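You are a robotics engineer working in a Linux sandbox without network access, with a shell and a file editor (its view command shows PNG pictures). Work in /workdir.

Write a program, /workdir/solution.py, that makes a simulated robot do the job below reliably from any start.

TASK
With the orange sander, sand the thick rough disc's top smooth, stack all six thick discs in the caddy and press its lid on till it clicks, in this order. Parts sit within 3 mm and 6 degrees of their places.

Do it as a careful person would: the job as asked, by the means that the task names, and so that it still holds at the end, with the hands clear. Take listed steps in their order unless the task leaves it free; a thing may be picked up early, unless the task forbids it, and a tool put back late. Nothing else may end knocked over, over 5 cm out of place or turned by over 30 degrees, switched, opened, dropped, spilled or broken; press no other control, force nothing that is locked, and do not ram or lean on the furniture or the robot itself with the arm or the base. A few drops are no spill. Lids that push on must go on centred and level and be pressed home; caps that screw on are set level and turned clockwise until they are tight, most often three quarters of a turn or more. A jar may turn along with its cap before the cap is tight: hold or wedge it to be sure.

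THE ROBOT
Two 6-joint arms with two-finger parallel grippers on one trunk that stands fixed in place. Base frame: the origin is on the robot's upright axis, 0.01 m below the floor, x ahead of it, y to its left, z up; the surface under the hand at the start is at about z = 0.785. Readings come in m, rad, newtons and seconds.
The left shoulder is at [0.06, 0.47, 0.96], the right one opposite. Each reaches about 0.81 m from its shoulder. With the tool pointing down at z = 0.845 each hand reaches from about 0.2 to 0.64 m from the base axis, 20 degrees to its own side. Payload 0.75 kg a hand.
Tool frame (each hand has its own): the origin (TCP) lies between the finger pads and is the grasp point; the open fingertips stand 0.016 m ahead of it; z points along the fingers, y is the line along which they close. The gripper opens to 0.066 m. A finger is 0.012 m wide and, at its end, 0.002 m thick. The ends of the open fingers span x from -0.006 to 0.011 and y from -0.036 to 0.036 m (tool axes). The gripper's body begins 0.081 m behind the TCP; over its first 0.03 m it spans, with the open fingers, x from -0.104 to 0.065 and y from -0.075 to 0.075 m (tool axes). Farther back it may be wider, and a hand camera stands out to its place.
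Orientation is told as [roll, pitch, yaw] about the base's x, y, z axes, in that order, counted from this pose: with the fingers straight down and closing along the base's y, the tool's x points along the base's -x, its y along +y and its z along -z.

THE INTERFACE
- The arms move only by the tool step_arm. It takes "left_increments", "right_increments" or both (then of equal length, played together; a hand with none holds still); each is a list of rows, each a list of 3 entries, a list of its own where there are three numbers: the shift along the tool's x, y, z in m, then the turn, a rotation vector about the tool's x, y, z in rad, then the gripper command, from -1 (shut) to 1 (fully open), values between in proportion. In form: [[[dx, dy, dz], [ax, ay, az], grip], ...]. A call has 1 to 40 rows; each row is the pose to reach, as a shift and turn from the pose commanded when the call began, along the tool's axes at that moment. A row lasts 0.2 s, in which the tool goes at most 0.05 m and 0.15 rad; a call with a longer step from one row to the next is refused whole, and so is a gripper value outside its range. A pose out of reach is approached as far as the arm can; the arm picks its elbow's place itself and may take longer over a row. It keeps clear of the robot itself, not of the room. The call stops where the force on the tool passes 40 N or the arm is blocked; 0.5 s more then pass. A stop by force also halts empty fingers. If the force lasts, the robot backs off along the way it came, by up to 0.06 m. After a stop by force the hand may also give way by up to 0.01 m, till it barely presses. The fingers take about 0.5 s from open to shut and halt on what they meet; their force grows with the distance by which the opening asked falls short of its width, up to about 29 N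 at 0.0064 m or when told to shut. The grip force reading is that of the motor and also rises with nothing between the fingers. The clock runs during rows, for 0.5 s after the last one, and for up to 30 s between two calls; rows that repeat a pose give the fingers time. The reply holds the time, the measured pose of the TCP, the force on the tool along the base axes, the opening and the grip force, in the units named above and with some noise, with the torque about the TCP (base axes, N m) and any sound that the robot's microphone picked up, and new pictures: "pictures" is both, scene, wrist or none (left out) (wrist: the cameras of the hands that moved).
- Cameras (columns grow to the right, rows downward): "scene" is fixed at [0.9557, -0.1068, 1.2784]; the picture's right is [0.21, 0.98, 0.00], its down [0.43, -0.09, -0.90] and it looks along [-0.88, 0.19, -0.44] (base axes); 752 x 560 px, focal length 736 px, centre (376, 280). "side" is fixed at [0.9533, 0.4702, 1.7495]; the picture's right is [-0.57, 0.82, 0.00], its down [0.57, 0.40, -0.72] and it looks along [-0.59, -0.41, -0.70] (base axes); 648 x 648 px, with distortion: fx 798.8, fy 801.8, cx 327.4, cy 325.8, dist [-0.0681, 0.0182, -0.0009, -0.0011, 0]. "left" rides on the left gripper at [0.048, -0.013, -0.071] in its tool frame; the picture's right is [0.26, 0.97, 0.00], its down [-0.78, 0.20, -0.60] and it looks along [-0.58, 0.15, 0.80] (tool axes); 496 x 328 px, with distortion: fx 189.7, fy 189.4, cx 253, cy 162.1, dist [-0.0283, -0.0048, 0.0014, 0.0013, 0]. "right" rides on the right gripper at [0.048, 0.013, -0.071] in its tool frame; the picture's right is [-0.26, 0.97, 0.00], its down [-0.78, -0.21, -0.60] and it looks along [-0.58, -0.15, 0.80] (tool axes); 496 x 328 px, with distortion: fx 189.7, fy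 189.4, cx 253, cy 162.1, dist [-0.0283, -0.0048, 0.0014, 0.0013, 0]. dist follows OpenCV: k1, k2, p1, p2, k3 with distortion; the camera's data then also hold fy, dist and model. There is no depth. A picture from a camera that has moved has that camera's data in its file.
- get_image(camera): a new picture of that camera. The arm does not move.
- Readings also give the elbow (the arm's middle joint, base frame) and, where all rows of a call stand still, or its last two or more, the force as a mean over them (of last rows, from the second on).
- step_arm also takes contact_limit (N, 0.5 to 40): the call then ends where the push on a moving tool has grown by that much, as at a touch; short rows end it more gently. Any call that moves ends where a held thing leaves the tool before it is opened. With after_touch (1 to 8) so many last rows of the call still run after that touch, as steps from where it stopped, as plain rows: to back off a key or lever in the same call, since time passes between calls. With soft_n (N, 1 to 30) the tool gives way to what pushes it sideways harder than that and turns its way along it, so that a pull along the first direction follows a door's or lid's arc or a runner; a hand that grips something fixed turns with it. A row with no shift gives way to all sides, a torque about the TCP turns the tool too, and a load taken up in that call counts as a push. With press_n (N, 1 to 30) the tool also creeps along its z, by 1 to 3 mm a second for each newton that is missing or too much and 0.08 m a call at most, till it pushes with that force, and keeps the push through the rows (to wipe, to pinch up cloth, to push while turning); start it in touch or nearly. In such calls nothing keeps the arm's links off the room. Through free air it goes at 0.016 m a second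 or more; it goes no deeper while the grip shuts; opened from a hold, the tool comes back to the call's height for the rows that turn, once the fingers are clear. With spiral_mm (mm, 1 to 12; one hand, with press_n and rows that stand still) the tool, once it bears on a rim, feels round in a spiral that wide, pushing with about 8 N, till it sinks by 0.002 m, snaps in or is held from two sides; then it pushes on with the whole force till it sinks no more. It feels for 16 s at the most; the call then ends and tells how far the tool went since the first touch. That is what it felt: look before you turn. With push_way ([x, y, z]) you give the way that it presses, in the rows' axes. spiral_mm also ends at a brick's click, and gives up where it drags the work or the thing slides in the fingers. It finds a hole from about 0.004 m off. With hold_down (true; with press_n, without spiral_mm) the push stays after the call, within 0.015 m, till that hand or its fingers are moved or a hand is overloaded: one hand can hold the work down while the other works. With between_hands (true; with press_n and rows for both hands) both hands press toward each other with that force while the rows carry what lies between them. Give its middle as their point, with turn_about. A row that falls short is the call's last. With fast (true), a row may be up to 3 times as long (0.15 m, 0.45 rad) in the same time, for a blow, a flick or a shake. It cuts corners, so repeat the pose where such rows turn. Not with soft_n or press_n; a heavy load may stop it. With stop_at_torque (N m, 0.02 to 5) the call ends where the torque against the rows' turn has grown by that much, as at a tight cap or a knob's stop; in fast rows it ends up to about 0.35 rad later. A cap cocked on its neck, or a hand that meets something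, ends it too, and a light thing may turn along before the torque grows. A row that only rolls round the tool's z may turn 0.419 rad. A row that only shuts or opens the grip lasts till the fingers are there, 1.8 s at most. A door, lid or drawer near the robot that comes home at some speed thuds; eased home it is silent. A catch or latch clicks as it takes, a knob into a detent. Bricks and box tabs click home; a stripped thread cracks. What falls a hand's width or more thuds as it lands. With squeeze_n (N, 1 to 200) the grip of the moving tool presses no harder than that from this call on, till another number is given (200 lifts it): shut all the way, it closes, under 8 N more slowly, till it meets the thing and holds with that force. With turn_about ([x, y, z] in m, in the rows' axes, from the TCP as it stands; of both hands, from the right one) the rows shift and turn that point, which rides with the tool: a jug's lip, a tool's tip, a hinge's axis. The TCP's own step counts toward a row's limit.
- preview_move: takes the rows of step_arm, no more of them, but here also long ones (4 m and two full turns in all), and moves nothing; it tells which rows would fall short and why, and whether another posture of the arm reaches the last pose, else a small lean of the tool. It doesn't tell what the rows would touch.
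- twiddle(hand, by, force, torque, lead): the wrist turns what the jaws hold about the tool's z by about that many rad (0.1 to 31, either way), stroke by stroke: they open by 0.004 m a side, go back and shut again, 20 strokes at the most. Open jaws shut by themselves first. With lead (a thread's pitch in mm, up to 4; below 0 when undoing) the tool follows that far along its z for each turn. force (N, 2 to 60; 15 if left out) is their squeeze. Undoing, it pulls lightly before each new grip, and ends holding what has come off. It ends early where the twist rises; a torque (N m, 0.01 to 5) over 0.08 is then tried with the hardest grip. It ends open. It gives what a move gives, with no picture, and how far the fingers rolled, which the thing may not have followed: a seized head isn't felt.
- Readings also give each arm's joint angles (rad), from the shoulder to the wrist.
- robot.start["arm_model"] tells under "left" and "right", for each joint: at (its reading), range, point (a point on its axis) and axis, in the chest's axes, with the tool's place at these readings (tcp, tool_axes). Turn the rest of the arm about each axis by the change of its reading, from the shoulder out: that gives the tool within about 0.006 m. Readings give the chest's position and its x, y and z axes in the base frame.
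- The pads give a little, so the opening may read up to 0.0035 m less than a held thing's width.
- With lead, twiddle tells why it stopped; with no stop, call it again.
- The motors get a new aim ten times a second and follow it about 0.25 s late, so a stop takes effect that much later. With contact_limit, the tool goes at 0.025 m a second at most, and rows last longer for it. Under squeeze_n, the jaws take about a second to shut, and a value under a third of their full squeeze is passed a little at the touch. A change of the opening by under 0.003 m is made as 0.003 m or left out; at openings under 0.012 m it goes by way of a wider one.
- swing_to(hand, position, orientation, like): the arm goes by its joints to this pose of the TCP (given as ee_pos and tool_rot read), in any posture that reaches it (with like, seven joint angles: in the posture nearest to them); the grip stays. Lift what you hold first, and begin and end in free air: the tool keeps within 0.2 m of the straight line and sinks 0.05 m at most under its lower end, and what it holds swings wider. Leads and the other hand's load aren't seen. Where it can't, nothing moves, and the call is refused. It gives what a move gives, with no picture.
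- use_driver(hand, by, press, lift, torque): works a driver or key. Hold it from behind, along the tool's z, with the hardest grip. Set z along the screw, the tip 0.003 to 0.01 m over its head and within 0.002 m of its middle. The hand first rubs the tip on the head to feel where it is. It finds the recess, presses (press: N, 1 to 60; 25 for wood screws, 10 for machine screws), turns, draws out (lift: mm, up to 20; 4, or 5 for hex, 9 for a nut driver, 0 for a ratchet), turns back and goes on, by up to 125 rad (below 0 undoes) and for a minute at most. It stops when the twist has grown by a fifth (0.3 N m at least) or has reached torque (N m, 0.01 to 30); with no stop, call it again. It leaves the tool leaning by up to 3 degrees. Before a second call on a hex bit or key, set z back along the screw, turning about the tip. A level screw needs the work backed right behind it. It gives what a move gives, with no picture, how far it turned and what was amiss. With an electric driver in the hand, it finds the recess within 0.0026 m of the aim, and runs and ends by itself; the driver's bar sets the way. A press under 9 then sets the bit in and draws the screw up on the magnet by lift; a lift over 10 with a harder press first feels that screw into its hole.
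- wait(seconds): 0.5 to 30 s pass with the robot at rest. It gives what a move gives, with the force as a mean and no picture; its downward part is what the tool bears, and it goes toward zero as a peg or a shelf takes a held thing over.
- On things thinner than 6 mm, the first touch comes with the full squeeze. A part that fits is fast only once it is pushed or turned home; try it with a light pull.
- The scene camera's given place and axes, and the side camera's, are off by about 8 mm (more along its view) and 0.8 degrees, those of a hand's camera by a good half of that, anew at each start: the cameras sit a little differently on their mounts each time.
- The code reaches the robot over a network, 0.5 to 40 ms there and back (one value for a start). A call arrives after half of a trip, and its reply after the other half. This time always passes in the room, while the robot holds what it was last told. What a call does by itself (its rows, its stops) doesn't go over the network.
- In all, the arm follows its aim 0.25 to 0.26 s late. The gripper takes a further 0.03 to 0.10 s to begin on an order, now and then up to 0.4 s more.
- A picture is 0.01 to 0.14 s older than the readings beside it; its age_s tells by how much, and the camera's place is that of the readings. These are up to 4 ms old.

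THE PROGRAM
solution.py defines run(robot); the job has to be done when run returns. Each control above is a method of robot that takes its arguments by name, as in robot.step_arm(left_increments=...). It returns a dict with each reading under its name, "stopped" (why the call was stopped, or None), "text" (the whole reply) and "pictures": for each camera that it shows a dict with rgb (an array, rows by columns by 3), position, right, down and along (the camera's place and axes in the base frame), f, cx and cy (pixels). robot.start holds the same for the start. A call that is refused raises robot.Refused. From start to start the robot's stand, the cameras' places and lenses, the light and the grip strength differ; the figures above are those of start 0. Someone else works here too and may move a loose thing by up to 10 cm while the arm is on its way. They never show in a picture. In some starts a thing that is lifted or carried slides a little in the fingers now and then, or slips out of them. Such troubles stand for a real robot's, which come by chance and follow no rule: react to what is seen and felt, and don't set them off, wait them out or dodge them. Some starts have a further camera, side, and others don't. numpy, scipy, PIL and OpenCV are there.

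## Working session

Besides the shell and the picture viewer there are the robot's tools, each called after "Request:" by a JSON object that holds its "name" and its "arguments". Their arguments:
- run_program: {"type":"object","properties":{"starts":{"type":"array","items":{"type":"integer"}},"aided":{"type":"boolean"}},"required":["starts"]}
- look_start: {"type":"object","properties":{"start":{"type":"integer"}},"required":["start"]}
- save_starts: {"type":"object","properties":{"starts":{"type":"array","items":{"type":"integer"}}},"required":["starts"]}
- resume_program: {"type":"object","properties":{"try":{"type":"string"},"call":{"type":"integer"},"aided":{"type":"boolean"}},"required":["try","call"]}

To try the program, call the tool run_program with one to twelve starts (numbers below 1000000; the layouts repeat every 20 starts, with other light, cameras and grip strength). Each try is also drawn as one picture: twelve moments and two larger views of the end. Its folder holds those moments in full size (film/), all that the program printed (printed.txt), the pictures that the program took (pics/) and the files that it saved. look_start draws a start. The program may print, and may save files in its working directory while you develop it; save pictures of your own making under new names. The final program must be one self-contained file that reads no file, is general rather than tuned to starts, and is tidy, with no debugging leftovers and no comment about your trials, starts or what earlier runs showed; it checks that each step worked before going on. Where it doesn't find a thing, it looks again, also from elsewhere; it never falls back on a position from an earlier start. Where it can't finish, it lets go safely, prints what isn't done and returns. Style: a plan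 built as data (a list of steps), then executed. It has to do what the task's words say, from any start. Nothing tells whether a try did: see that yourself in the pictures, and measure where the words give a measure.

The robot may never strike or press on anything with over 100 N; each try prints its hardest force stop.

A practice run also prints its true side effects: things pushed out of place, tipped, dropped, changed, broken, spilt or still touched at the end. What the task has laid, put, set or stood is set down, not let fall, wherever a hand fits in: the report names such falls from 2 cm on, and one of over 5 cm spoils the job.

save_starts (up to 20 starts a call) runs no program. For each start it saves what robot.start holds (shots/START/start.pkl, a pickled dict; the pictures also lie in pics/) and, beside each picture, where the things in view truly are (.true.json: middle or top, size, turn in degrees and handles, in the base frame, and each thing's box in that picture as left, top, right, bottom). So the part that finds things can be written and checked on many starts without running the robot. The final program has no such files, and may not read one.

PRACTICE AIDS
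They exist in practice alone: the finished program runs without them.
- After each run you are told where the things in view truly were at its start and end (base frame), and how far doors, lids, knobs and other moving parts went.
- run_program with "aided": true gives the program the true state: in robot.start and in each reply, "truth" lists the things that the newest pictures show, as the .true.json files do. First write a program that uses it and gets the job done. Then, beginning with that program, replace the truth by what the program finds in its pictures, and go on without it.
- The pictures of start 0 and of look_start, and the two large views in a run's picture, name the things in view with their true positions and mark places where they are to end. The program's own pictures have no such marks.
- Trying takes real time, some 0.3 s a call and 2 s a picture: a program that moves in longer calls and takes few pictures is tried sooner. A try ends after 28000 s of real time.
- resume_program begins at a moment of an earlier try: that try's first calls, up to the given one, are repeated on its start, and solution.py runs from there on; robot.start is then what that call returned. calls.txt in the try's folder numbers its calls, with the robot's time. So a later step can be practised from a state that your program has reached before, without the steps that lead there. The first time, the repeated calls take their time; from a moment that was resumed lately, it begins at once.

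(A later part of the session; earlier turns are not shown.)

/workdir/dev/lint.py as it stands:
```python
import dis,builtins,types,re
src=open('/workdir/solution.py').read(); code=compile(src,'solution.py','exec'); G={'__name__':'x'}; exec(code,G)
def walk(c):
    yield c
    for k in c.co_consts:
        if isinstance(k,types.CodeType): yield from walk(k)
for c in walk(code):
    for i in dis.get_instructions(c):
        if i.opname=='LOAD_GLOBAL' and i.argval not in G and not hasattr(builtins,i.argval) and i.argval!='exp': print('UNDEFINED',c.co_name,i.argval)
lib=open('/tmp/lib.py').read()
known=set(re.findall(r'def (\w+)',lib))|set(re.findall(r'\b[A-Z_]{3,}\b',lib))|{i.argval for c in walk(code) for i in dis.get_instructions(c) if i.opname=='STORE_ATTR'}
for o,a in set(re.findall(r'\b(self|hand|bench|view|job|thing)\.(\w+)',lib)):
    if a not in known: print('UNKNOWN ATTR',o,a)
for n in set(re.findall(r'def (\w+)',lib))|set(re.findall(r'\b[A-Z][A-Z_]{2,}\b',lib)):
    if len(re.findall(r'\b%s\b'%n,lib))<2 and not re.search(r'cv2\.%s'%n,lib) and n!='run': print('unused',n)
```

```bash
cd /workdir && ls && cat build.sh && wc -l src/*.py && cat src/a_geom.py src/b_vision.py
```

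```text
__pycache__
build.sh
dev
pics
runs
shots
solution.py
src
start0
v
#!/bin/bash
cd /workdir; cat src/[a-z]_*.py > /tmp/lib.py; cat /tmp/lib.py "$@" > solution.py; python3 dev/lint.py
  219 src/a_geom.py
  232 src/b_vision.py
  230 src/c_bench.py
  260 src/d_hand.py
  417 src/e_job.py
 1358 total
import itertools
from collections import namedtuple

import cv2
import numpy as np
from scipy.spatial.transform import Rotation


class Trouble(Exception):
    """A step could not be done."""


# --------------------------------------------------------------------------
# Poses: 4 x 4 matrices, lengths in millimetres
# --------------------------------------------------------------------------

UP = np.array([0.0, 0.0, 1.0])
inv = np.linalg.inv
norm = np.linalg.norm


def turn(vector):
    return Rotation.from_rotvec(vector).as_matrix()


def turn_of(matrix):
    return Rotation.from_matrix(matrix[:3, :3]).as_rotvec()


def pose(place=(0, 0, 0), axes=np.eye(3)):
    result = np.eye(4)
    result[:3, :3], result[:3, 3] = axes, place
    return result


def carry(frame, points):
    return np.asarray(points, float) @ frame[:3, :3].T + frame[:3, 3]


def nudged(frame, step):
    """The frame after a shift and a turn along its own axes."""
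    return frame @ pose(step[:3], turn(step[3:]))


def step_between(first, second):
    relative = inv(first) @ second
    return np.r_[relative[:3, 3], turn_of(relative)]


def shifted(frame, by):
    return pose(by) @ frame


def slant(frame):
    """Angle between the frame's z axis and the vertical, in degrees."""
    return np.degrees(np.arccos(np.clip(frame[2, 2], -1, 1)))


def heading(frame):
    return np.arctan2(frame[1, 0], frame[0, 0])


def levelled(frame, height):
    return pose((*frame[:2, 3], height), turn(heading(frame) * UP))


# --------------------------------------------------------------------------
# Solids: they give points on their edges and tell where rays enter them
# --------------------------------------------------------------------------

NOTHING, GREY, BROWN, WOOD, PALE, BLACK = range(6)


def line(start, end, spacing=2.5):
    """Points along a straight edge, and the piece of edge that each stands for."""
    start, end = np.array(start, float), np.array(end, float)
    count = max(1, round(norm(end - start) / spacing))
    piece = (end - start) / count
    return start + np.outer(np.arange(count) + 0.5, piece), np.tile(piece, (count, 1))


def arc(x, y, z, radius, first=0.0, last=2 * np.pi):
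    count = max(6, round(radius * (last - first) / 2.0))
    piece = (last - first) / count
    angle = first + piece * (np.arange(count) + 0.5)
    cos, sin = radius * np.cos(angle), radius * np.sin(angle)
    return np.c_[x + cos, y + sin, z + 0 * cos], piece * np.c_[-sin, cos, 0 * cos]


def cross_tube(origin, rays, radius):
    """Where rays enter and leave an endless upright tube (nan if they miss it)."""
    a = np.maximum(rays[:, 0] ** 2 + rays[:, 1] ** 2, 1e-12)
    b = rays[:, :2] @ origin[:2]
    square = b * b - a * (origin[:2] @ origin[:2] - radius ** 2)
    root = np.sqrt(np.where(square > 0, square, np.nan))
    return (-b - root) / a, (-b + root) / a


def cross_slab(start, rays, low, high):
    rays = np.where(np.abs(rays) < 1e-9, 1e-9, rays)
    a, b = (low - start) / rays, (high - start) / rays
    return np.minimum(a, b), np.maximum(a, b)


def flank_angles(eye, radius):
    """Where an upright tube's outline lies, seen from the eye."""
    far = norm(eye[:2])
    if far <= radius:
        return []
    return [np.arctan2(eye[1], eye[0]) + side * np.arccos(radius / far) for side in (-1, 1)]


class Cylinder:
    def __init__(self, radius, low, high, x=0.0, y=0.0, top=WOOD, sides=WOOD):
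        self.radius, self.low, self.high = radius, low, high
        self.top, self.sides = top, sides
        self.foot = np.array([x, y, 0.0])

    def edges(self, eye):
        found = [arc(*self.foot[:2], z, self.radius) for z in (self.low, self.high)]
        for angle in flank_angles(eye - self.foot, self.radius):
            at = self.foot + self.radius * np.array([np.cos(angle), np.sin(angle), 0])
            found.append(line(at + self.low * UP, at + self.high * UP))
        return found

    def hit(self, eye, rays):
        side_in, side_out = cross_tube(eye - self.foot, rays, self.radius)
        face_in, face_out = cross_slab(eye[2], rays[:, 2], self.low, self.high)
        enter = np.maximum(side_in, face_in)
        met = (enter < np.minimum(side_out, face_out)) & (enter > 0)
        return np.where(met, enter, np.inf), np.where(face_in > side_in, self.top, self.sides)


class Box:
    def __init__(self, low, high, top=WOOD, sides=WOOD, spacing=3.0):
        self.low, self.high = np.array(low, float), np.array(high, float)
        self.top, self.sides = top, sides
        corners = list(itertools.product(*zip(low, high)))
        self.lines = [line(a, b, spacing) for a, b in itertools.combinations(corners, 2)
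                      if np.count_nonzero(np.subtract(a, b)) == 1]

    def edges(self, eye):
        return self.lines

    def hit(self, eye, rays):
        (x0, x1), (y0, y1), (z0, z1) = (cross_slab(eye[i], rays[:, i], self.low[i], self.high[i]) for i in range(3))
        enter = np.maximum(np.maximum(x0, y0), z0)
        met = (enter < np.minimum(np.minimum(x1, y1), z1)) & (enter > 0)
        return np.where(met, enter, np.inf), np.where(enter == z0, self.top, self.sides)


class SlottedTube:
    """An upright tube with two slots that face along x."""

    def __init__(self, inner, outer, low, high, half_slot):
        self.inner, self.outer, self.low, self.high, self.half_slot = inner, outer, low, high, half_slot

    def edges(self, eye):
        found = []
        for first in (self.half_slot, np.pi + self.half_slot):
            last = first + np.pi - 2 * self.half_slot
            for radius in (self.inner, self.outer):
                found.append(arc(0, 0, self.high, radius, first, last))
                found += [self.upright(radius, angle) for angle in (first, last)]
        return found + [self.upright(self.outer, angle) for angle in flank_angles(eye, self.outer)]

    def upright(self, radius, angle):
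        x, y = radius * np.cos(angle), radius * np.sin(angle)
        return line((x, y, self.low), (x, y, self.high))

    def hit(self, eye, rays):
        face_in, face_out = cross_slab(eye[2], rays[:, 2], self.low, self.high)
        outer_in, outer_out = cross_tube(eye, rays, self.outer)
        inner_in, inner_out = cross_tube(eye, rays, self.inner)
        nearest = np.full(len(rays), np.inf)
        for wall in (-1, 1):
            enter, leave = np.maximum(face_in, outer_in), np.minimum(face_out, outer_out)
            for end in (-1, 1):
                inward = np.array([end * np.sin(self.half_slot), wall * np.cos(self.half_slot), 0])
                end_in, end_out = cross_slab(eye @ inward, rays @ inward, 0, 1e4)
                enter, leave = np.maximum(enter, end_in), np.minimum(leave, end_out)
            enter = np.where((inner_in < enter) & (enter < inner_out), inner_out, enter)
            nearest = np.minimum(nearest, np.where((enter < leave) & (enter > 0), enter, np.inf))
        return nearest, BROWN


class Finger:
    """A tapering finger in the tool frame, with the jaws shut."""

    TIP_Z, TIP_X, TIP_Y = 16.0, (-1.7, 8.0), (0.0, 2.3)
    BACK_EDGE, FACE_EDGE = (0.204, 0.432), (-0.363, 0.101)

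    def __init__(self, side):
        self.mirror = np.array([1.0, side, 1.0])

    def edges(self, eye):
        far, near = (np.array([x, self.TIP_Y[0], self.TIP_Z]) for x in self.TIP_X)
        back = np.array([self.TIP_X[1], self.TIP_Y[1], self.TIP_Z])
        along_back, along_face = np.r_[self.BACK_EDGE, -1], np.r_[self.FACE_EDGE, -1]
        ends = np.array([(near - [1, 0, 0], far + [1, 0, 0]),
                         (back + 40 * along_back, back + 2 * along_back),
                         (far + 2 * along_face, far + 50 * along_face)]) * self.mirror
        return [line(*pair[::int(self.mirror[1])], 1.0) for pair in ends]

    def hit(self, eye, rays):
        """The finger is taken a little larger than it is."""
        eye, rays = eye * self.mirror - self.TIP_Z * UP, rays * self.mirror
        faces = [((0, 0, 1), 0.8), ((0, 0, -1), 95),
                 ((1, 0, self.BACK_EDGE[0] + 0.02), self.TIP_X[1] + 0.8),
                 ((-1, 0, 0.02 - self.FACE_EDGE[0]), 0.8 - self.TIP_X[0]),
                 ((0, 1, self.BACK_EDGE[1] + 0.04), self.TIP_Y[1] + 0.8),
                 ((0, -1, 0.02 - self.FACE_EDGE[1]), 0.8 - self.TIP_Y[0])]
        enter, leave = np.zeros(len(rays)), np.full(len(rays), np.inf)
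        for outward, limit in faces:
            face_in, face_out = cross_slab(eye @ outward, rays @ outward, -1e4, limit)
            enter, leave = np.maximum(enter, face_in), np.minimum(leave, face_out)
        return np.where(enter < leave, enter, np.inf), BLACK


# --------------------------------------------------------------------------
# Pictures: the solids' edges are matched to the edges that a camera sees
# --------------------------------------------------------------------------

BRIGHTNESS, WARMTH, EITHER = 0, 1, -1
BORNE_OUT = 0.6


class Part:
    """A rigid thing and where it is believed to be, in the board's frame."""

    def __init__(self, name, solids, place=(0, 0, 0)):
        self.name, self.solids, self.pose = name, solids, pose(place)


def cast(parts, eye, rays):
    """For each ray: the distance to what it meets first, its look and the part's number."""
    depth = np.full(len(rays), np.inf)
    look, owner = np.full(len(rays), NOTHING), np.full(len(rays), -1)
    for number, part in enumerate(parts):
        own_eye, own_rays = carry(inv(part.pose), eye), rays @ part.pose[:3, :3]
        for solid in part.solids:
            distance, surface = solid.hit(own_eye, own_rays)
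            nearer = distance < depth
            depth = np.where(nearer, distance, depth)
            look, owner = np.where(nearer, surface, look), np.where(nearer, number, owner)
    return depth, look, owner


def is_step(values):
    """Whether four values in a row change in the middle and only there."""
    return (values[0] == values[1]) & (values[1] != values[2]) & (values[2] == values[3])


class Outline:
    """Points on visible edges, each in the frame of its part."""

    def __init__(self, parts, owner, points, pieces, channel):
        self.parts, self.owner, self.points, self.pieces, self.channel = parts, owner, points, pieces, channel

    def only(self, keep):
        return Outline(self.parts, self.owner[keep], self.points[keep], self.pieces[keep], self.channel[keep])

    def of(self, part):
        return self.owner == self.parts.index(part)

    def placed(self):
        frames = np.array([part.pose for part in self.parts])[self.owner]
        return (np.einsum("nij,nj->ni", frames[:, :3, :3], self.points) + frames[:, :3, 3],
                np.einsum("nij,nj->ni", frames[:, :3, :3], self.pieces))


class View:
    """One picture, its camera's pose in the board's frame, and the parts that it may show."""

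    def __init__(self, picture, camera_pose, parts=()):
        self.pose, self.parts = camera_pose, parts
        self.rgb = np.asarray(picture["rgb"], np.float32)
        self.size = np.array(self.rgb.shape[1::-1])
        self.focal = np.array([picture["f"], picture.get("fy", picture["f"])], float)
        self.centre = np.array([picture["cx"], picture["cy"]], float) - 0.5
        self.lens = np.array(picture.get("dist", np.zeros(5)), float)
        red, green, blue = cv2.split(cv2.GaussianBlur(self.rgb, (0, 0), 0.7))
        self.channels = [0.5 * red + 0.4 * green + 0.1 * blue, 2 * (red - blue)]
        self.level = np.percentile(self.channels[BRIGHTNESS][::4, ::4], 85)

    def project(self, points):
        own = carry(inv(self.pose), points)
        flat = np.clip(own[..., :2] / np.maximum(own[..., 2:], 1e-3), -1.7, 1.7)
        x, y = flat[..., 0], flat[..., 1]
        k1, k2, p1, p2, k3 = self.lens
        r2 = np.minimum(x * x + y * y, 3.5)
        swell = 1 + r2 * (k1 + r2 * (k2 + r2 * k3))
        bent = np.stack([x * swell + 2 * p1 * x * y + p2 * (r2 + 2 * x * x),
                         y * swell + 2 * p2 * x * y + p1 * (r2 + 2 * y * y)], -1)
        return bent * self.focal + self.centre

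    def within(self, pixels, margin=4):
        return np.all((pixels > margin) & (pixels < self.size - 1 - margin), -1)

    def across(self, points, pieces):
        """Pixels of edge points, the way across the edge, the edge pieces' length in pixels,
        and how far a shift of each point moves its edge."""
        pixels = self.project(points)
        rates = np.stack([self.project(points + 0.1 * axis) - pixels for axis in np.eye(3)], -1) / 0.1
        along = np.einsum("nij,nj->ni", rates, pieces)
        length = np.maximum(norm(along, axis=1), 1e-9)
        normals = np.c_[along[:, 1], -along[:, 0]] / length[:, None]
        return pixels, normals, length, np.einsum("ni,nij->nj", normals, rates)

    def sample(self, image, pixels):
        return cv2.remap(image, pixels.astype(np.float32), None, cv2.INTER_LINEAR, borderMode=cv2.BORDER_REPLICATE)

    def outline(self, chosen):
        """These parts' edges that should show clearly, turned so that their channel falls across them."""
        eye, parts = self.pose[:3, 3], self.parts
        found = [(np.full(len(points), parts.index(part)), points, pieces)
                 for part in chosen for solid in part.solids
                 for points, pieces in solid.edges(carry(inv(part.pose), eye))]
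        owner, points, pieces = (np.concatenate(column) for column in zip(*found))
        edges = Outline(parts, owner, points, pieces, 0 * owner)
        edges = edges.only(self.within(self.project(edges.placed()[0])))
        points, pieces = edges.placed()
        rates = self.across(points, pieces)[3]
        one_pixel = rates / np.maximum(np.sum(rates ** 2, 1, keepdims=True), 1e-9)
        rays = np.concatenate([points + side * one_pixel - eye for side in (-2.2, -0.2, 0.2, 2.2)])
        depth, look, owner = (values.reshape(4, -1) for values in cast(parts, eye, rays))
        own = owner == edges.owner
        on_edge = (own & (np.abs(depth - 1) * norm(points - eye, axis=1) < 5))[1:3]
        hindmost, foremost = np.sort(look[1:3], 0)
        one_way = is_step(look) & ~np.any((look[1:3] == PALE) & ~on_edge, 0)
        wood_on_grey = (hindmost <= GREY) & np.isin(foremost, (BROWN, WOOD))
        edges.channel = np.select([~one_way, wood_on_grey], [EITHER, WARMTH], BRIGHTNESS)
        edges.pieces = edges.pieces * np.where(look[1] > look[2], 1, -1)[:, None]
        return edges.only(on_edge.any(0) & (one_way | is_step(own) & (len(chosen) == 1)) & (foremost != BLACK))

    def contrast(self, pixels, normals, channel, reach):
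        """How steeply each point's channel falls, every half pixel across its edge."""
        offsets = np.arange(-reach - 1, reach + 1.01, 0.5)
        spots = pixels[:, None] + offsets[:, None] * normals[:, None]
        along = np.c_[-normals[:, 1], normals[:, 0]][:, None]
        profiles = [sum(self.sample(image, spots + side * along) for side in (-1, 0, 1)) / 3 for image in self.channels]
        light = 0.3 * self.level + 0.35 * (profiles[BRIGHTNESS][:, :-4] + profiles[BRIGHTNESS][:, 4:])
        falls = [(profile[:, :-4] - profile[:, 4:]) / light for profile in profiles]
        return np.choose(channel[:, None], falls + [norm(falls, axis=0)], mode="wrap")

    def match(self, pixels, normals, channel, reach):
        """How far across each edge the picture's edge lies, and how clear it is (0 to 1)."""
        fall = self.contrast(pixels, normals, channel, reach)
        offsets = np.arange(-reach, reach + 0.01, 0.5)[1:-1]
        before, here, after = fall[:, :-2], fall[:, 1:-1], fall[:, 2:]
        merit = np.where((here >= before) & (here > after), here, 0) / (1 + (2 * offsets / reach) ** 2)
        best = np.arange(len(fall)), merit.argmax(1)
        bend = np.minimum(before[best] - 2 * here[best] + after[best], -1e-6)
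        found = offsets[best[1]] + np.clip(0.25 * (before[best] - after[best]) / bend, -0.5, 0.5)
        return found, np.clip((here[best] - 0.04) / 0.12, 0, 1) * (merit[best] > 0)

    def leverage(self, edges, movers):
        """How a nudge of each mover (this view or a part) moves the edges in the picture."""
        points, pieces = edges.placed()
        pixels, normals, length, rates = self.across(points, pieces)
        blocks = []
        for mover in movers:
            own_rates = rates @ mover.pose[:3, :3]
            block = np.c_[own_rates, np.cross(carry(inv(mover.pose), points), own_rates)]
            blocks.append(-block if mover is self else block * edges.of(mover)[:, None])
        return pixels, normals, np.minimum(length / 3, 1), np.hstack(blocks)

    def search(self, edges, mover, spread, reach):
        """Moves the mover to where its edges fit best; spread's columns span the likely nudges."""
        if len(edges.owner) < 8:
            return
        pixels, normals, weight, lever = self.leverage(edges, [mover])
        fall = np.clip(self.contrast(pixels, normals, edges.channel, reach) / 0.35, 0, 1).astype(np.float32)
        lever, rows = lever @ spread, np.arange(len(fall))
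        draws = np.random.default_rng(0).normal(size=(1200, spread.shape[1]))
        seeds = np.zeros((1, spread.shape[1]))
        for scale, blur in ((1.0, 5.0), (0.4, 3.0), (0.15, 1.5)):
            soft = cv2.GaussianBlur(fall, (0, 1), blur) * weight[:, None]
            tries = np.vstack([seeds, np.resize(seeds, draws.shape) + scale * draws])
            columns = np.clip(np.rint(2 * (tries @ lever.T + reach)).astype(int), 0, fall.shape[1] - 1)
            merit = soft[rows, columns].sum(1) / (1 + 0.01 * np.sum(tries ** 2, 1))
            seeds = tries[np.argsort(-merit)[:12]]
        mover.pose = nudged(mover.pose, spread @ seeds[0])

    def refine(self, edges, beliefs, reaches=(5, 3, 2)):
        """Fits the poses of the movers in beliefs, a dict of (expected pose, spread of nudges)."""
        if len(edges.owner) < 8:
            return
        movers = list(beliefs)
        stiffness = np.zeros((6 * len(movers),) * 2)
        for i, (_, spread) in enumerate(beliefs.values()):
            stiffness[6 * i:6 * i + 6, 6 * i:6 * i + 6] = inv(spread @ spread.T)
        for reach in reaches:
            pixels, normals, weight, lever = self.leverage(edges, movers)
            found, clear = self.match(pixels, normals, edges.channel, reach)
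            pull = np.concatenate([step_between(mover.pose, beliefs[mover][0]) for mover in movers])
            step = np.zeros(len(pull))
            for tolerance in (reach / 2, reach / 3, reach / 4, reach / 4):
                trust = weight * clear / (1 + ((found - lever @ step) / tolerance) ** 2) ** 1.5
                step = np.linalg.solve(lever.T * trust @ lever + stiffness, lever.T * trust @ found + stiffness @ pull)
            for i, mover in enumerate(movers):
                mover.pose = nudged(mover.pose, step[6 * i:6 * i + 6])

    def support(self, edges):
        """The share of these edges that the picture bears out."""
        if len(edges.owner) < 8:
            return 0.0
        pixels, normals, length, _ = self.across(*edges.placed())
        found, clear = self.match(pixels, normals, edges.channel, 3)
        return np.average((np.abs(found) < 1.2) & (clear > 0.3), weights=np.minimum(length, 3))

    def fit(self, part, spread, reach=14):
        """Moves the part to where the picture shows it, if that is near. Gives the share of edges borne out."""
        expected = part.pose
        self.search(self.outline([part]), part, spread, reach)
        edges = self.outline([part])
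        self.refine(edges, {part: (expected, spread)})
        support = self.support(edges)
        if support < BORNE_OUT:
            part.pose = expected
        return support

    def warm(self, points):
        """How much warmer in colour than the board the picture is at these points."""
        def tint(places):
            colour = self.sample(blurred, self.project(places)[None])[0]
            return (colour[:, 0] - colour[:, 2]) / (colour[:, 0] + colour[:, 2] + 0.2 * self.level)

        blurred, eye = cv2.GaussianBlur(self.rgb, (0, 0), 1.5), self.pose[:3, 3]
        board = grid(np.arange(-150, 40, 10), np.arange(-230, 240, 10))
        board = board[self.within(self.project(board)) & (cast(self.parts, eye, board - eye)[1] == GREY)]
        return tint(points) - (np.median(tint(board)) if len(board) else 0)


def grid(xs, ys, z=0.0):
    return np.array([(x, y, z) for x in xs for y in ys], float)


def stated_pose(picture):
    """The camera's pose in the base frame, as the robot states it."""
    axes = np.array([picture["right"], picture["down"], picture["along"]]).T
    return pose(1000 * np.array(picture["position"]), Rotation.from_matrix(axes).as_matrix())


def spread_of(shift, degrees, pivot=(0, 0, 0)):
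    """Likely nudges of a frame: shifts, and turns about a pivot."""
    spread = np.diag(np.r_[np.broadcast_to(shift, 3), np.radians(np.broadcast_to(degrees, 3))])
    spread[:3, 3:] = np.cross(pivot, spread[3:, 3:].T).T
    return spread
```

```bash
cd /workdir && cat src/c_bench.py
```

```text
# --------------------------------------------------------------------------
# The sanding board. Its frame: the origin on its top under the middle of the
# rails, x away from the robot, y along the rails, z up
# --------------------------------------------------------------------------

SURFACE_GUESS = 800.0
DISC_RADIUS, DISC_HEIGHT = 25.0, 6.0
RAIL_SEATS = [np.array([0.0, y, 8.0]) for y in (160, 80, 0, -80, -160)]
ROUGH_SEAT = np.array([-100.0, -35.0, 12.0])
CADDY_SEAT = np.array([-100.0, 105.0, 0.0])
LID_SEAT = np.array([-100.0, 200.0, 0.0])
SANDER_SEAT = np.array([-100.0, -175.0, 0.0])
CADDY_FLOOR, CADDY_HEIGHT = 5.0, 48.0
LID_PLUG = 6.0
TABLE = -18.0
WARM, FOUND = 0.06, 0.72
LEVEL = spread_of((2.5, 2.5, 0.05), (0.05, 0.05, 3))
TUMBLED = spread_of((3, 3, 2), 5)
TURNED = [angle * UP for angle in np.radians([30, -30, 60, -60, 90])]
TIPPED, STEEP = ([turn(way * UP) @ [angle, 0, 0] for way in np.radians(range(0, 360, 45))] for angle in (0.3, 0.65))
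OUT_OF_SIGHT = pose(1e4 * UP)


def on_board(points):
    return (np.abs(points[..., 0] + 58) < 108) & (np.abs(points[..., 1]) < 248)


def pegs(seat, offset, height):
    return [Cylinder(3.8, 0.5, height, seat[0] + x, seat[1] + y) for x in (-offset, offset) for y in (-offset, offset)]


def disc_solid(x=0.0, y=0.0, z=0.0):
    return Cylinder(DISC_RADIUS - 0.2, z + 0.3, z + DISC_HEIGHT - 0.1, x, y, top=PALE)


def pale_rounds(view, height):
    """Where the picture shows disc-sized bright rounds, were they level at that height."""
    camera = np.array([[view.focal[0], 0, view.centre[0]], [0, view.focal[1], view.centre[1]], [0, 0, 1]])
    bright = view.channels[BRIGHTNESS] * (view.channels[WARMTH] > 0.15 * view.channels[BRIGHTNESS])
    eye, found = view.pose[:3, 3], []
    for level in np.linspace(0.35, 0.9, 12) * np.percentile(bright, 99.8):
        for contour in cv2.findContours((bright > level).astype(np.uint8), cv2.RETR_LIST, cv2.CHAIN_APPROX_NONE)[0]:
            if not 40 < len(contour) < 600:
                continue
            flat = cv2.undistortPoints(contour.astype(np.float32), camera, view.lens)[:, 0]
            rays = np.c_[flat, np.ones(len(flat))] @ view.pose[:3, :3].T
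            if rays[:, 2].max() > -0.1:
                continue
            rim = eye[:2] + rays[:, :2] * (height - eye[2]) / rays[:, 2:]
            middle = np.linalg.lstsq(np.c_[2 * rim, np.ones(len(rim))], np.sum(rim ** 2, 1), rcond=None)[0][:2]
            radii = norm(rim - middle, axis=1)
            is_new = all(norm(middle - other) > 15 for other in found)
            if is_new and abs(radii.mean() - DISC_RADIUS) < 5 and radii.std() < 1.8:
                found.append(middle)
    return np.reshape(found, (-1, 2))


class Thing(Part):
    """A loose part: its size, its width between the fingers and the height at which the tips take it."""

    def __init__(self, name, solids, seat, size, width, hold):
        super().__init__(name, solids, seat)
        self.seat, self.size, self.width, self.hold = seat, size, width, hold
        self.play = LEVEL

    def lies_at(self, place):
        return norm(self.pose[:3, 3] - place) < 3 and slant(self.pose) < 6


class Bench:
    """The board and everything on it."""

    def __init__(self):
        self.frame = None
        self.first_view = None
        self.board = Part("board", [
            Box((-157.6, -239.7, -18), (41.7, 239.7, -0.6), GREY, NOTHING, spacing=6.0),
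            Box((-16.9, -199.7, 0), (-11.1, 199.7, 7.8)), Box((11.1, -199.7, 0), (16.9, 199.7, 7.8)),
            Cylinder(19.7, 0, 12, *ROUGH_SEAT[:2]), *pegs(ROUGH_SEAT, 20.85, 15.0), *pegs(CADDY_SEAT, 24.4, 6.6)])
        disc = dict(solids=[disc_solid()], size=(50, 50, 6), width=50, hold=-3)
        block = [Box((-x, -y, 1), (x, y, z)) for x, y, z in ((24.8, 40.4, 28.5), (22.8, 42.4, 28.5), (22.8, 40.4, 30.5))]
        caddy = [Cylinder(29.8, 0.5, 4.7, top=BROWN, sides=BROWN), SlottedTube(26.5, 29.7, 4.7, 47.8, np.radians(33))]
        lid = [Cylinder(25.5, 1.5, 6.6), Cylinder(29.9, 6.6, 10.1), Cylinder(9.7, 10.1, 26)]
        self.rough = Thing("the rough disc", seat=ROUGH_SEAT, **disc)
        self.sanded = [Thing(f"sanded disc {i + 1}", seat=seat, **disc) for i, seat in enumerate(RAIL_SEATS)]
        self.discs = self.sanded + [self.rough]
        self.sander = Thing("the sander", block, SANDER_SEAT, size=(52, 85, 31), width=51, hold=18)
        self.caddy = Thing("the caddy", caddy, CADDY_SEAT, size=(60, 60, 48), width=60, hold=2)
        self.lid = Thing("the lid", lid, LID_SEAT, size=(60, 60, 27), width=20, hold=12.5)
        self.things = [self.sander, self.caddy, self.lid, *self.discs]

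    @property
    def parts(self):
        return [self.board, *self.things]

    def frames_shown(self, view):
        """Poses of the board in the base frame that would put its discs on the rounds in the picture."""
        eye = view.pose[:3, 3]
        rounds = (pale_rounds(view, SURFACE_GUESS) - eye[:2]) @ [1, 1j]
        seats = np.array([disc.pose[:2, 3] for disc in self.discs]) @ [1, 1j]
        found = {}
        for a, b in itertools.permutations(rounds, 2):
            for i, j in itertools.combinations(range(len(RAIL_SEATS)), 2):
                factor = (b - a) / (seats[j] - seats[i])
                gaps = np.abs((a + factor * (seats - seats[i]))[:, None] - rounds)
                pairs = tuple(np.where(gaps.min(1) < 18, gaps.argmin(1), -1))
                if abs(abs(factor) - 1) < 0.2 and pairs.count(-1) <= 2 and j - i > found.get(pairs, (0,))[0]:
                    origin = a - factor * seats[i]
                    top = eye + np.array([origin.real, origin.imag, SURFACE_GUESS - eye[2]]) / abs(factor)
                    found[pairs] = j - i, pose(top - (RAIL_SEATS[0][2] + DISC_HEIGHT) * UP, turn(np.angle(factor) * UP))
        return [found[pairs][1] for pairs in sorted(found, key=lambda pairs: pairs.count(-1))[:6]]

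    def view_from_afar(self, picture, frame):
        """The view of a camera that sees the whole board, which lies at about this pose; or None."""
        guess = inv(frame) @ stated_pose(picture)
        view, spread = View(picture, guess, self.parts), spread_of((3, 3, 8), 1.0, inv(guess)[:3, 3])
        view.search(view.outline(self.parts), view, spread, 20)
        edges = view.outline(self.parts)
        view.refine(edges, {view: (guess, spread)}, (8, 5, 3, 2))
        return view if view.support(edges) > 0.7 else None

    def find(self, picture):
        """Looks for the board. Tells whether it was found."""
        stated = stated_pose(picture)
        for frame in self.frames_shown(View(picture, stated)):
            self.first_view = self.view_from_afar(picture, frame)
            if self.first_view:
                frame = stated @ inv(self.first_view.pose)
                self.frame = levelled(frame, frame[2, 3])
                return True
        return False

    def note_stacked(self, disc):
        """From now on the disc counts as a part of the caddy."""
        x, y, z = carry(inv(self.caddy.pose), disc.pose[:3, 3])
        self.caddy.solids.append(disc_solid(x, y, z))
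        self.things.remove(disc)

    def heights(self, points, without):
        """The height of the topmost surface at each of the points' places."""
        eye = 1e6 * UP
        depth = cast([part for part in self.parts if part is not without], eye, points * [1, 1, 0] - eye)[0]
        return np.maximum(eye[2] * (1 - depth), TABLE)

    def ground(self, place, thing, percentile=70):
        """The height of the surface on which the thing would lie at this place."""
        return np.percentile(self.heights(place + grid((-14, 0, 14), (-14, 0, 14)), thing), percentile)

    def has_room(self, thing, place):
        """Whether the board is bare round this place."""
        patch = grid(np.linspace(-34, 34, 20), np.linspace(-0.5, 0.5, 20) * (thing.size[1] + 10))
        return self.heights(place + patch, thing).max() < 1

    def free_spots(self, thing):
        return [spot for spot in grid((-115, -70), (35, -100, -175, 190)) if self.has_room(thing, spot)] or [thing.seat]

    def headroom(self, without=None):
        """A height that is clear of everything on the board."""
        return 12 + max(thing.pose[2, 3] + thing.size[2] + thing.size[1] / 2 * norm(thing.pose[:2, 2])
                        for thing in self.things if thing is not without)

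    def strays(self, view, height):
        """Places where the picture shows wood that no part accounts for."""
        xs, ys = np.arange(-230, 170, 3.0), np.arange(-320, 320, 3.0)
        points, eye = grid(xs, ys, height), view.pose[:3, 3]
        look = cast(view.parts, eye, points - eye)[1]
        steep = norm(points - eye, axis=1) < 2.4 * eye[2]
        stray = steep & view.within(view.project(points)) & (look <= GREY) & (view.warm(points) > WARM)
        share = cv2.blur(stray.reshape(len(xs), -1).astype(np.float32), (15, 15)).ravel()
        share *= np.where(on_board(points), 1.0, 0.5)
        found = []
        while share.max() > 0.12 and len(found) < 5:
            found.append(points[share.argmax()])
            share[norm(points - found[-1], axis=1) < 35] = 0
        return found

    def was_bare(self, points):
        """Whether the first picture showed no wood at these points."""
        view = self.first_view
        return view.within(view.project(points)).all() and np.mean(view.warm(points) > WARM) < 0.25

    def is_credible(self, view, thing, known_edges):
        """Whether the thing shows edges and colour of its own, is not sunk into anything, and is not
        some other piece of wood that has lain beside the board all along."""
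        place, eye = thing.pose[:3, 3], view.pose[:3, 3]
        pixels, _, length, _ = view.across(*view.outline([thing]).placed())
        own_length = length[np.all(norm(pixels[:, None] - known_edges, axis=2) > 2.5, 1)].sum()
        inside = carry(thing.pose, grid(*[np.linspace(-0.3, 0.3, 5)] * 2, 0.5) * thing.size)
        shown = cast(view.parts, eye, inside - eye)[2] == view.parts.index(thing)
        return (own_length > 50 and shown.mean() > 0.4 and np.mean(view.warm(inside)[shown] > WARM / 2) > 0.8
                and place[2] > self.ground(place, thing, percentile=0) - 3
                and (on_board(place) or self.was_bare(inside)))

    def seek(self, view, thing):
        """Looks for the thing all over the picture. Tells whether it was found."""
        best, best_support = thing.pose, FOUND
        likely_places = [best[:3, 3], thing.seat, self.caddy.pose[:3, 3]]
        thing.pose = OUT_OF_SIGHT
        known_edges = view.project(view.outline(self.parts).placed()[0])
        places = self.strays(view, 6 + thing.size[2] / 2) + likely_places
        attitudes = {self.sander: TURNED + TIPPED, self.caddy: TURNED}.get(thing, TIPPED + STEEP)
        for attitude, place in itertools.product([0 * UP] + attitudes, places):
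            thing.pose = pose((*place[:2], self.ground(place, thing) + 0.4 * thing.size[1] * norm(attitude[:2])), turn(attitude))
            view.search(view.outline([thing]), thing, spread_of((8, 8, 2), (4, 4, 10)), 40)
            support = view.fit(thing, TUMBLED)
            if support > best_support and self.is_credible(view, thing, known_edges):
                best, best_support = thing.pose, support
            if best_support > 0.85:
                break
        thing.pose = best
        if best_support > FOUND:
            self.settle(view, thing)
        return best_support > FOUND

    def settle(self, view, thing):
        """Takes a thing that seems nearly level to lie flat, if the picture allows that."""
        seen = thing.pose
        thing.pose, thing.play = levelled(seen, self.ground(seen[:3, 3], thing)), LEVEL
        if slant(seen) > 6 or view.fit(thing, LEVEL) < FOUND:
            thing.pose, thing.play = seen, TUMBLED

    def survey(self, view, *known):
        """Seeks those things near the camera that are plainly no longer where they were."""
        for thing in self.things:
            if thing not in known and norm(thing.pose[:2, 3] - view.pose[:2, 3]) < 220:
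                edges = view.outline([thing])
                if len(edges.owner) > 50 and view.support(edges) < 0.3:
                    self.seek(view, thing)
```

```bash
cd /workdir && cat src/d_hand.py
```

```text
# --------------------------------------------------------------------------
# The arms
# --------------------------------------------------------------------------

FINGERS_DOWN = np.diag([-1.0, 1.0, -1.0])
TIPS = pose((3.0, 0.0, Finger.TIP_Z))
WIDE_OPEN = 66.0
JOINTS = [0, 1, 3, 4, 5, 6]
JOINT_STIFFNESS = 2.0e5
NEAR_SEARCHES = [((0, 0, 0), scales) for scales in ((0.2,), (0.6, 0.2), (1.0, 0.5, 0.2))]
FAR_SEARCHES = [((x, y, z), (1.0, 0.5, 0.2)) for x in (0, -25, 25) for z in (-14, 14) for y in (-25, 25)]
Slide = namedtuple("Slide", "shift degrees pixels least_gain least_support")
SLIDES = [Slide((0.3, 0.15, 3), 0.15, 20, 0.03, BORNE_OUT),
          Slide((0.3, 0.3, 3), (5, 0.3, 0.5), 25, 0.33, BORNE_OUT),
          Slide((1.5, 6, 5), (12, 2, 4), 45, 0.5, FOUND)]


class Linkage:
    """An arm's kinematics in the base frame."""

    def __init__(self, start, side):
        model = start["arm_model"][side]
        chest = pose(1000 * np.array(start["chest position"]))
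        self.zero = np.array(model["at"])[JOINTS]
        self.points = carry(chest, 1000 * np.array(model["point"])[JOINTS])
        self.axes = np.array([axis / norm(axis) for axis in np.array(model["axis"])[JOINTS]])
        tool_axes = Rotation.from_matrix(np.transpose(model["tool_axes"])).as_matrix()
        self.tool = chest @ pose(1000 * np.array(model["tcp"]), tool_axes)
        self.shoulder, elbow, wrist = self.points[[1, 2, 4]]
        self.length = norm(elbow - self.shoulder) + norm(wrist - elbow)
        self.wrist = carry(inv(self.tool), wrist)

    def forward(self, joints):
        """The tool's pose, and its rate of change with each joint."""
        moved, points, axes = np.eye(4), [], []
        for point, axis, rotation in zip(self.points, self.axes, turn(self.axes * (joints - self.zero)[:, None])):
            points.append(carry(moved, point))
            axes.append(moved[:3, :3] @ axis)
            moved = moved @ pose(point - rotation @ point, rotation)
        tool = moved @ self.tool
        return tool, np.c_[np.cross(axes, tool[:3, 3] - points), axes].T

    def inverse(self, goal, joints):
        for _ in range(20):
            tool, rates = self.forward(joints)
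            miss = np.r_[goal[:3, 3] - tool[:3, 3], turn_of(goal @ inv(tool))]
            step = np.linalg.solve(rates.T @ rates + 1e-4 * np.eye(6), rates.T @ miss)
            joints = joints + step / max(1, np.abs(step).max() / 0.25)
            if norm(step) < 1e-4:
                break
        return joints

    def stretch(self, tool):
        """The way from the shoulder to the wrist."""
        return carry(tool, self.wrist) - self.shoulder

    def in_reach(self, tool):
        stretch = self.stretch(tool)
        return shifted(tool, stretch * min(0, (self.length - 5) / norm(stretch) - 1))

    def give(self, joints):
        """How far each joint has to be aimed past its place for the tool to push down with a newton."""
        return -self.forward(joints)[1][2] / JOINT_STIFFNESS

    def friction_lag(self, tool):
        """How far each joint stays behind its aim (rad), going backward and going forward."""
        out = norm(self.stretch(tool)[:2]) / 1000
        return np.array([[-3, -8 - 78 * out, -12.5, -3, -5.5, -3.5], [4, 15 - 42 * out, 2, 3, 5, 4]]) / 1000


class Hand:
    """Moves a pair of fingertips in the board's frame. The hand's camera tells where they truly are."""

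    def __init__(self, robot, side, bench):
        self.robot, self.side, self.bench = robot, side, bench
        self.outward = 1 if side == "left" else -1
        self.linkage = Linkage(robot.start, side)
        self.heard = ""
        self.read(robot.start)
        self.mount = inv(self.reading) @ stated_pose(robot.start["pictures"][side])
        self.fingers = [Part("finger", [Finger(-1)]), Part("finger", [Finger(1)])]
        self.aim, self.aim_known = self.reading, False
        self.forward = np.zeros(6, bool)
        self.extra_lag = np.zeros((2, 6))
        self.place_error, self.turn_error = np.zeros(3), np.eye(3)
        self.calibrated = self.located = False
        self.rest = pose((300, 400 * self.outward, 1050), self.axes())
        self.jaws = WIDE_OPEN
        self.held, self.grip, self.grip_width = None, np.eye(4), 0.0

    def read(self, reply):
        self.reply = reply
        axes = Rotation.from_euler("xyz", reply[self.side + "_tool_rot"]).as_matrix() @ FINGERS_DOWN
        self.reading = pose(1000 * np.array(reply[self.side + "_ee_pos"]), axes)
        self.joints = self.linkage.inverse(self.reading, np.array(reply[self.side + "_joint angles"])[JOINTS])
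        self.opening = 1000 * reply[self.side + "_opening"]
        self.force = np.array(reply[self.side + "_wrist_force"])
        self.heard += str(reply.get("heard") or "")

    @property
    def tips(self):
        stated = inv(self.bench.frame) @ self.reading @ TIPS
        return pose(stated[:3, 3] + self.place_error, self.turn_error @ stated[:3, :3])

    def reading_for(self, tips):
        return self.bench.frame @ pose(tips[:3, 3] - self.place_error, self.turn_error.T @ tips[:3, :3]) @ inv(TIPS)

    def axes(self, lean=0.0, twist=0.0):
        """Fingers down and closing across the rails, the wrist leaning (degrees) to the arm's own side."""
        return turn((twist - self.outward * np.pi / 2) * UP) @ turn([0, -np.radians(lean), 0]) @ FINGERS_DOWN

    def spare_reach(self, tips):
        return self.linkage.length - norm(self.linkage.stretch(self.reading_for(tips)))

    def swing(self, tool):
        """Goes to a pose in the base frame, after which the arm's aim is known exactly."""
        angles = Rotation.from_matrix(tool[:3, :3] @ FINGERS_DOWN).as_euler("xyz")
        self.read(self.robot.swing_to(hand=self.side, position=(tool[:3, 3] / 1000).tolist(),
                                      orientation=angles.tolist(), like=list(self.reply[self.side + "_joint angles"])))
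        self.aim, self.aim_known = tool, True

    def lift(self, height):
        """Goes straight up to this height, and makes sure of the arm's aim."""
        self.play([self.linkage.in_reach(shifted(self.aim, up * UP)) for up in np.linspace(0, max(0, height - self.tips[2, 3]), 5)])
        if not self.aim_known:
            self.swing(self.linkage.in_reach(shifted(self.reading, 15 * UP)))

    def play(self, aims, picture=False, **options):
        """Sends aims in the base frame as rows. Tells whether they ran to their end."""
        steps, last = [], self.aim
        for aim in aims:
            step = step_between(last, aim)
            count = int(max(norm(step[:3]) / 48, norm(step[3:]) / 0.145)) + 1
            steps += [nudged(last, step * (i + 1) / count) for i in range(count)]
            last = aim
        while steps:
            batch, steps = steps[:40], steps[40:]
            rows = [[(step[:3] / 1000).tolist(), step[3:].tolist(), 2 * self.jaws / WIDE_OPEN - 1]
                    for step in (step_between(self.aim, aim).round(6) for aim in batch)]
            options["pictures"] = "wrist" if picture and not steps else "none"
            self.read(self.robot.step_arm(**{self.side + "_increments": rows}, **options))
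            self.aim = batch[-1]
            if self.reply["stopped"]:
                self.aim, self.aim_known = self.reading, False
                return False
        return True

    def follow(self, path, settle=1, free=True, push=0.0, **options):
        """Leads the tips through the poses, each joint aimed ahead by as much as its friction holds it back."""
        goal = expected = self.joints
        aim = self.linkage.inverse(self.aim, self.joints)
        aims, moved, columns = [], np.zeros(6, bool), np.arange(6)
        for tips, newtons in zip(path, np.broadcast_to(push, len(path))):
            tool = self.linkage.in_reach(self.reading_for(tips))
            goal = self.linkage.inverse(tool, goal)
            moving = np.abs(goal - expected) > np.where((goal > expected) == self.forward, 0.0003, 0.001)
            self.forward = np.where(moving, goal > expected, self.forward)
            lag = (self.linkage.friction_lag(tool) + self.extra_lag)[1 * self.forward, columns]
            expected, aim = np.where(moving, goal, expected), np.where(moving, goal + lag, aim)
            moved |= moving
            aims.append(self.linkage.forward(aim + newtons * self.linkage.give(goal))[0])
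        finished = self.play(aims + aims[-1:] * settle, **options)
        if finished and free:
            self.extra_lag[1 * self.forward, columns] += 0.35 * moved * np.clip(expected - self.joints, -0.012, 0.012)
        return finished

    def way(self, *corners, pace=35.0):
        """Poses along straight lines from the tips through the corners, at most pace apart."""
        path = [self.tips]
        for corner in corners:
            start, step = path[-1], step_between(path[-1], corner)
            count = int(max(norm(step[:3]) / pace, norm(step[3:]) / 0.12)) + 1
            path += [nudged(start, step * (i + 1) / count) for i in range(count)]
        return path[1:]

    def go(self, *corners, pace=35.0, **options):
        return self.follow(self.way(*corners, pace=pace), **options)

    def set_jaws(self, opening, **options):
        self.jaws = opening
        self.play([self.aim] * 3, **options)

    def picture(self):
        if self.side not in (self.reply.get("pictures") or {}):
            self.reply = {**self.reply, "pictures": self.robot.get_image(camera=self.side)["pictures"]}
        return self.reply["pictures"][self.side]

    def calibrate(self):
        """Finds how the camera sits on the hand from the fingers' outlines at several openings."""
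        views, edges = [], []
        for number, opening in enumerate((WIDE_OPEN, 20.0, 44.0)):
            self.set_jaws(opening, picture=True)
            views.append(View(self.picture(), self.mount))
            edges += [(points + [0, side * self.opening / 2, 0], pieces, np.full(len(points), number))
                      for side in (-1, 1) for points, pieces in Finger(side).edges(None)]
        self.jaws = WIDE_OPEN
        points, pieces, channel = (np.concatenate(column) for column in zip(*edges))
        edges = Outline([Part("fingers", [])], 0 * channel, points, pieces, channel)
        view, spread = views[0], spread_of((4, 4, 7), 0.4)
        view.channels = [each.channels[BRIGHTNESS] for each in views]
        view.search(edges, view, spread, 45)
        view.search(edges, view, 0.4 * spread, 20)
        view.refine(edges, {view: (self.mount, spread)}, (8, 5, 3, 2))
        if view.support(edges) > 0.5:
            self.mount, self.calibrated = view.pose, True

    def put_in_view(self, view):
        """Moves the fingers and what they hold along with the camera."""
        tool = view.pose @ inv(self.mount)
        for side, finger in zip((-1, 1), self.fingers):
            finger.pose = tool @ pose((0, side * self.opening / 2, 0))
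        if self.held:
            self.held.pose = tool @ TIPS @ self.grip

    def scenery(self, view):
        self.put_in_view(view)
        return view.outline([part for part in self.bench.parts if part is not self.held])

    def look(self):
        """Corrects the belief about the hand's pose from its camera; gives the view, or None."""
        expected = self.tips @ inv(TIPS) @ self.mount
        view = View(self.picture(), expected, self.bench.parts + self.fingers)
        pivot = (inv(self.mount) @ TIPS)[:3, 3]
        loose = spread_of(10, 3, pivot)
        best, best_support = expected, 0.0
        for offset, scales in NEAR_SEARCHES + ([] if self.located else FAR_SEARCHES):
            view.pose = shifted(expected, offset)
            for scale in scales:
                edges = self.scenery(view)
                view.search(edges, view, scale * loose, round(10 + 45 * scale))
            view.refine(edges, {view: (expected, loose)}, (6, 4))
            edges = self.scenery(view)
            view.refine(edges, {view: (expected, loose)}, (4, 3, 2))
            support = view.support(edges)
            if support > best_support + 0.03:
                best, best_support = view.pose, support
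            if best_support > 0.75:
                break
        if best_support < (0.5 if self.located else BORNE_OUT):
            return None
        view.pose, self.located = best, True
        self.put_in_view(view)
        seen, believed = view.pose @ inv(self.mount) @ TIPS, self.tips
        self.place_error = self.place_error + seen[:3, 3] - believed[:3, 3]
        self.turn_error = turn(turn_of(seen[:3, :3] @ believed[:3, :3].T @ self.turn_error))
        return view

    def note_slide(self, view):
        """Notes where the held thing now sits in the fingers. The odder a shift, the more clearly it has to show."""
        thing = self.held
        before, needed = view.support(view.outline([thing])), 0.0
        for slide in SLIDES:
            needed = max(needed, before + slide.least_gain, slide.least_support)
            spread = spread_of(slide.shift, slide.degrees, pivot=(thing.hold + 6) * UP)
            support = view.fit(thing, spread, slide.pixels) if needed < 1 else 0.0
            if support > needed:
                self.grip, needed = inv(self.tips) @ thing.pose, support + 0.1
            self.put_in_view(view)
```

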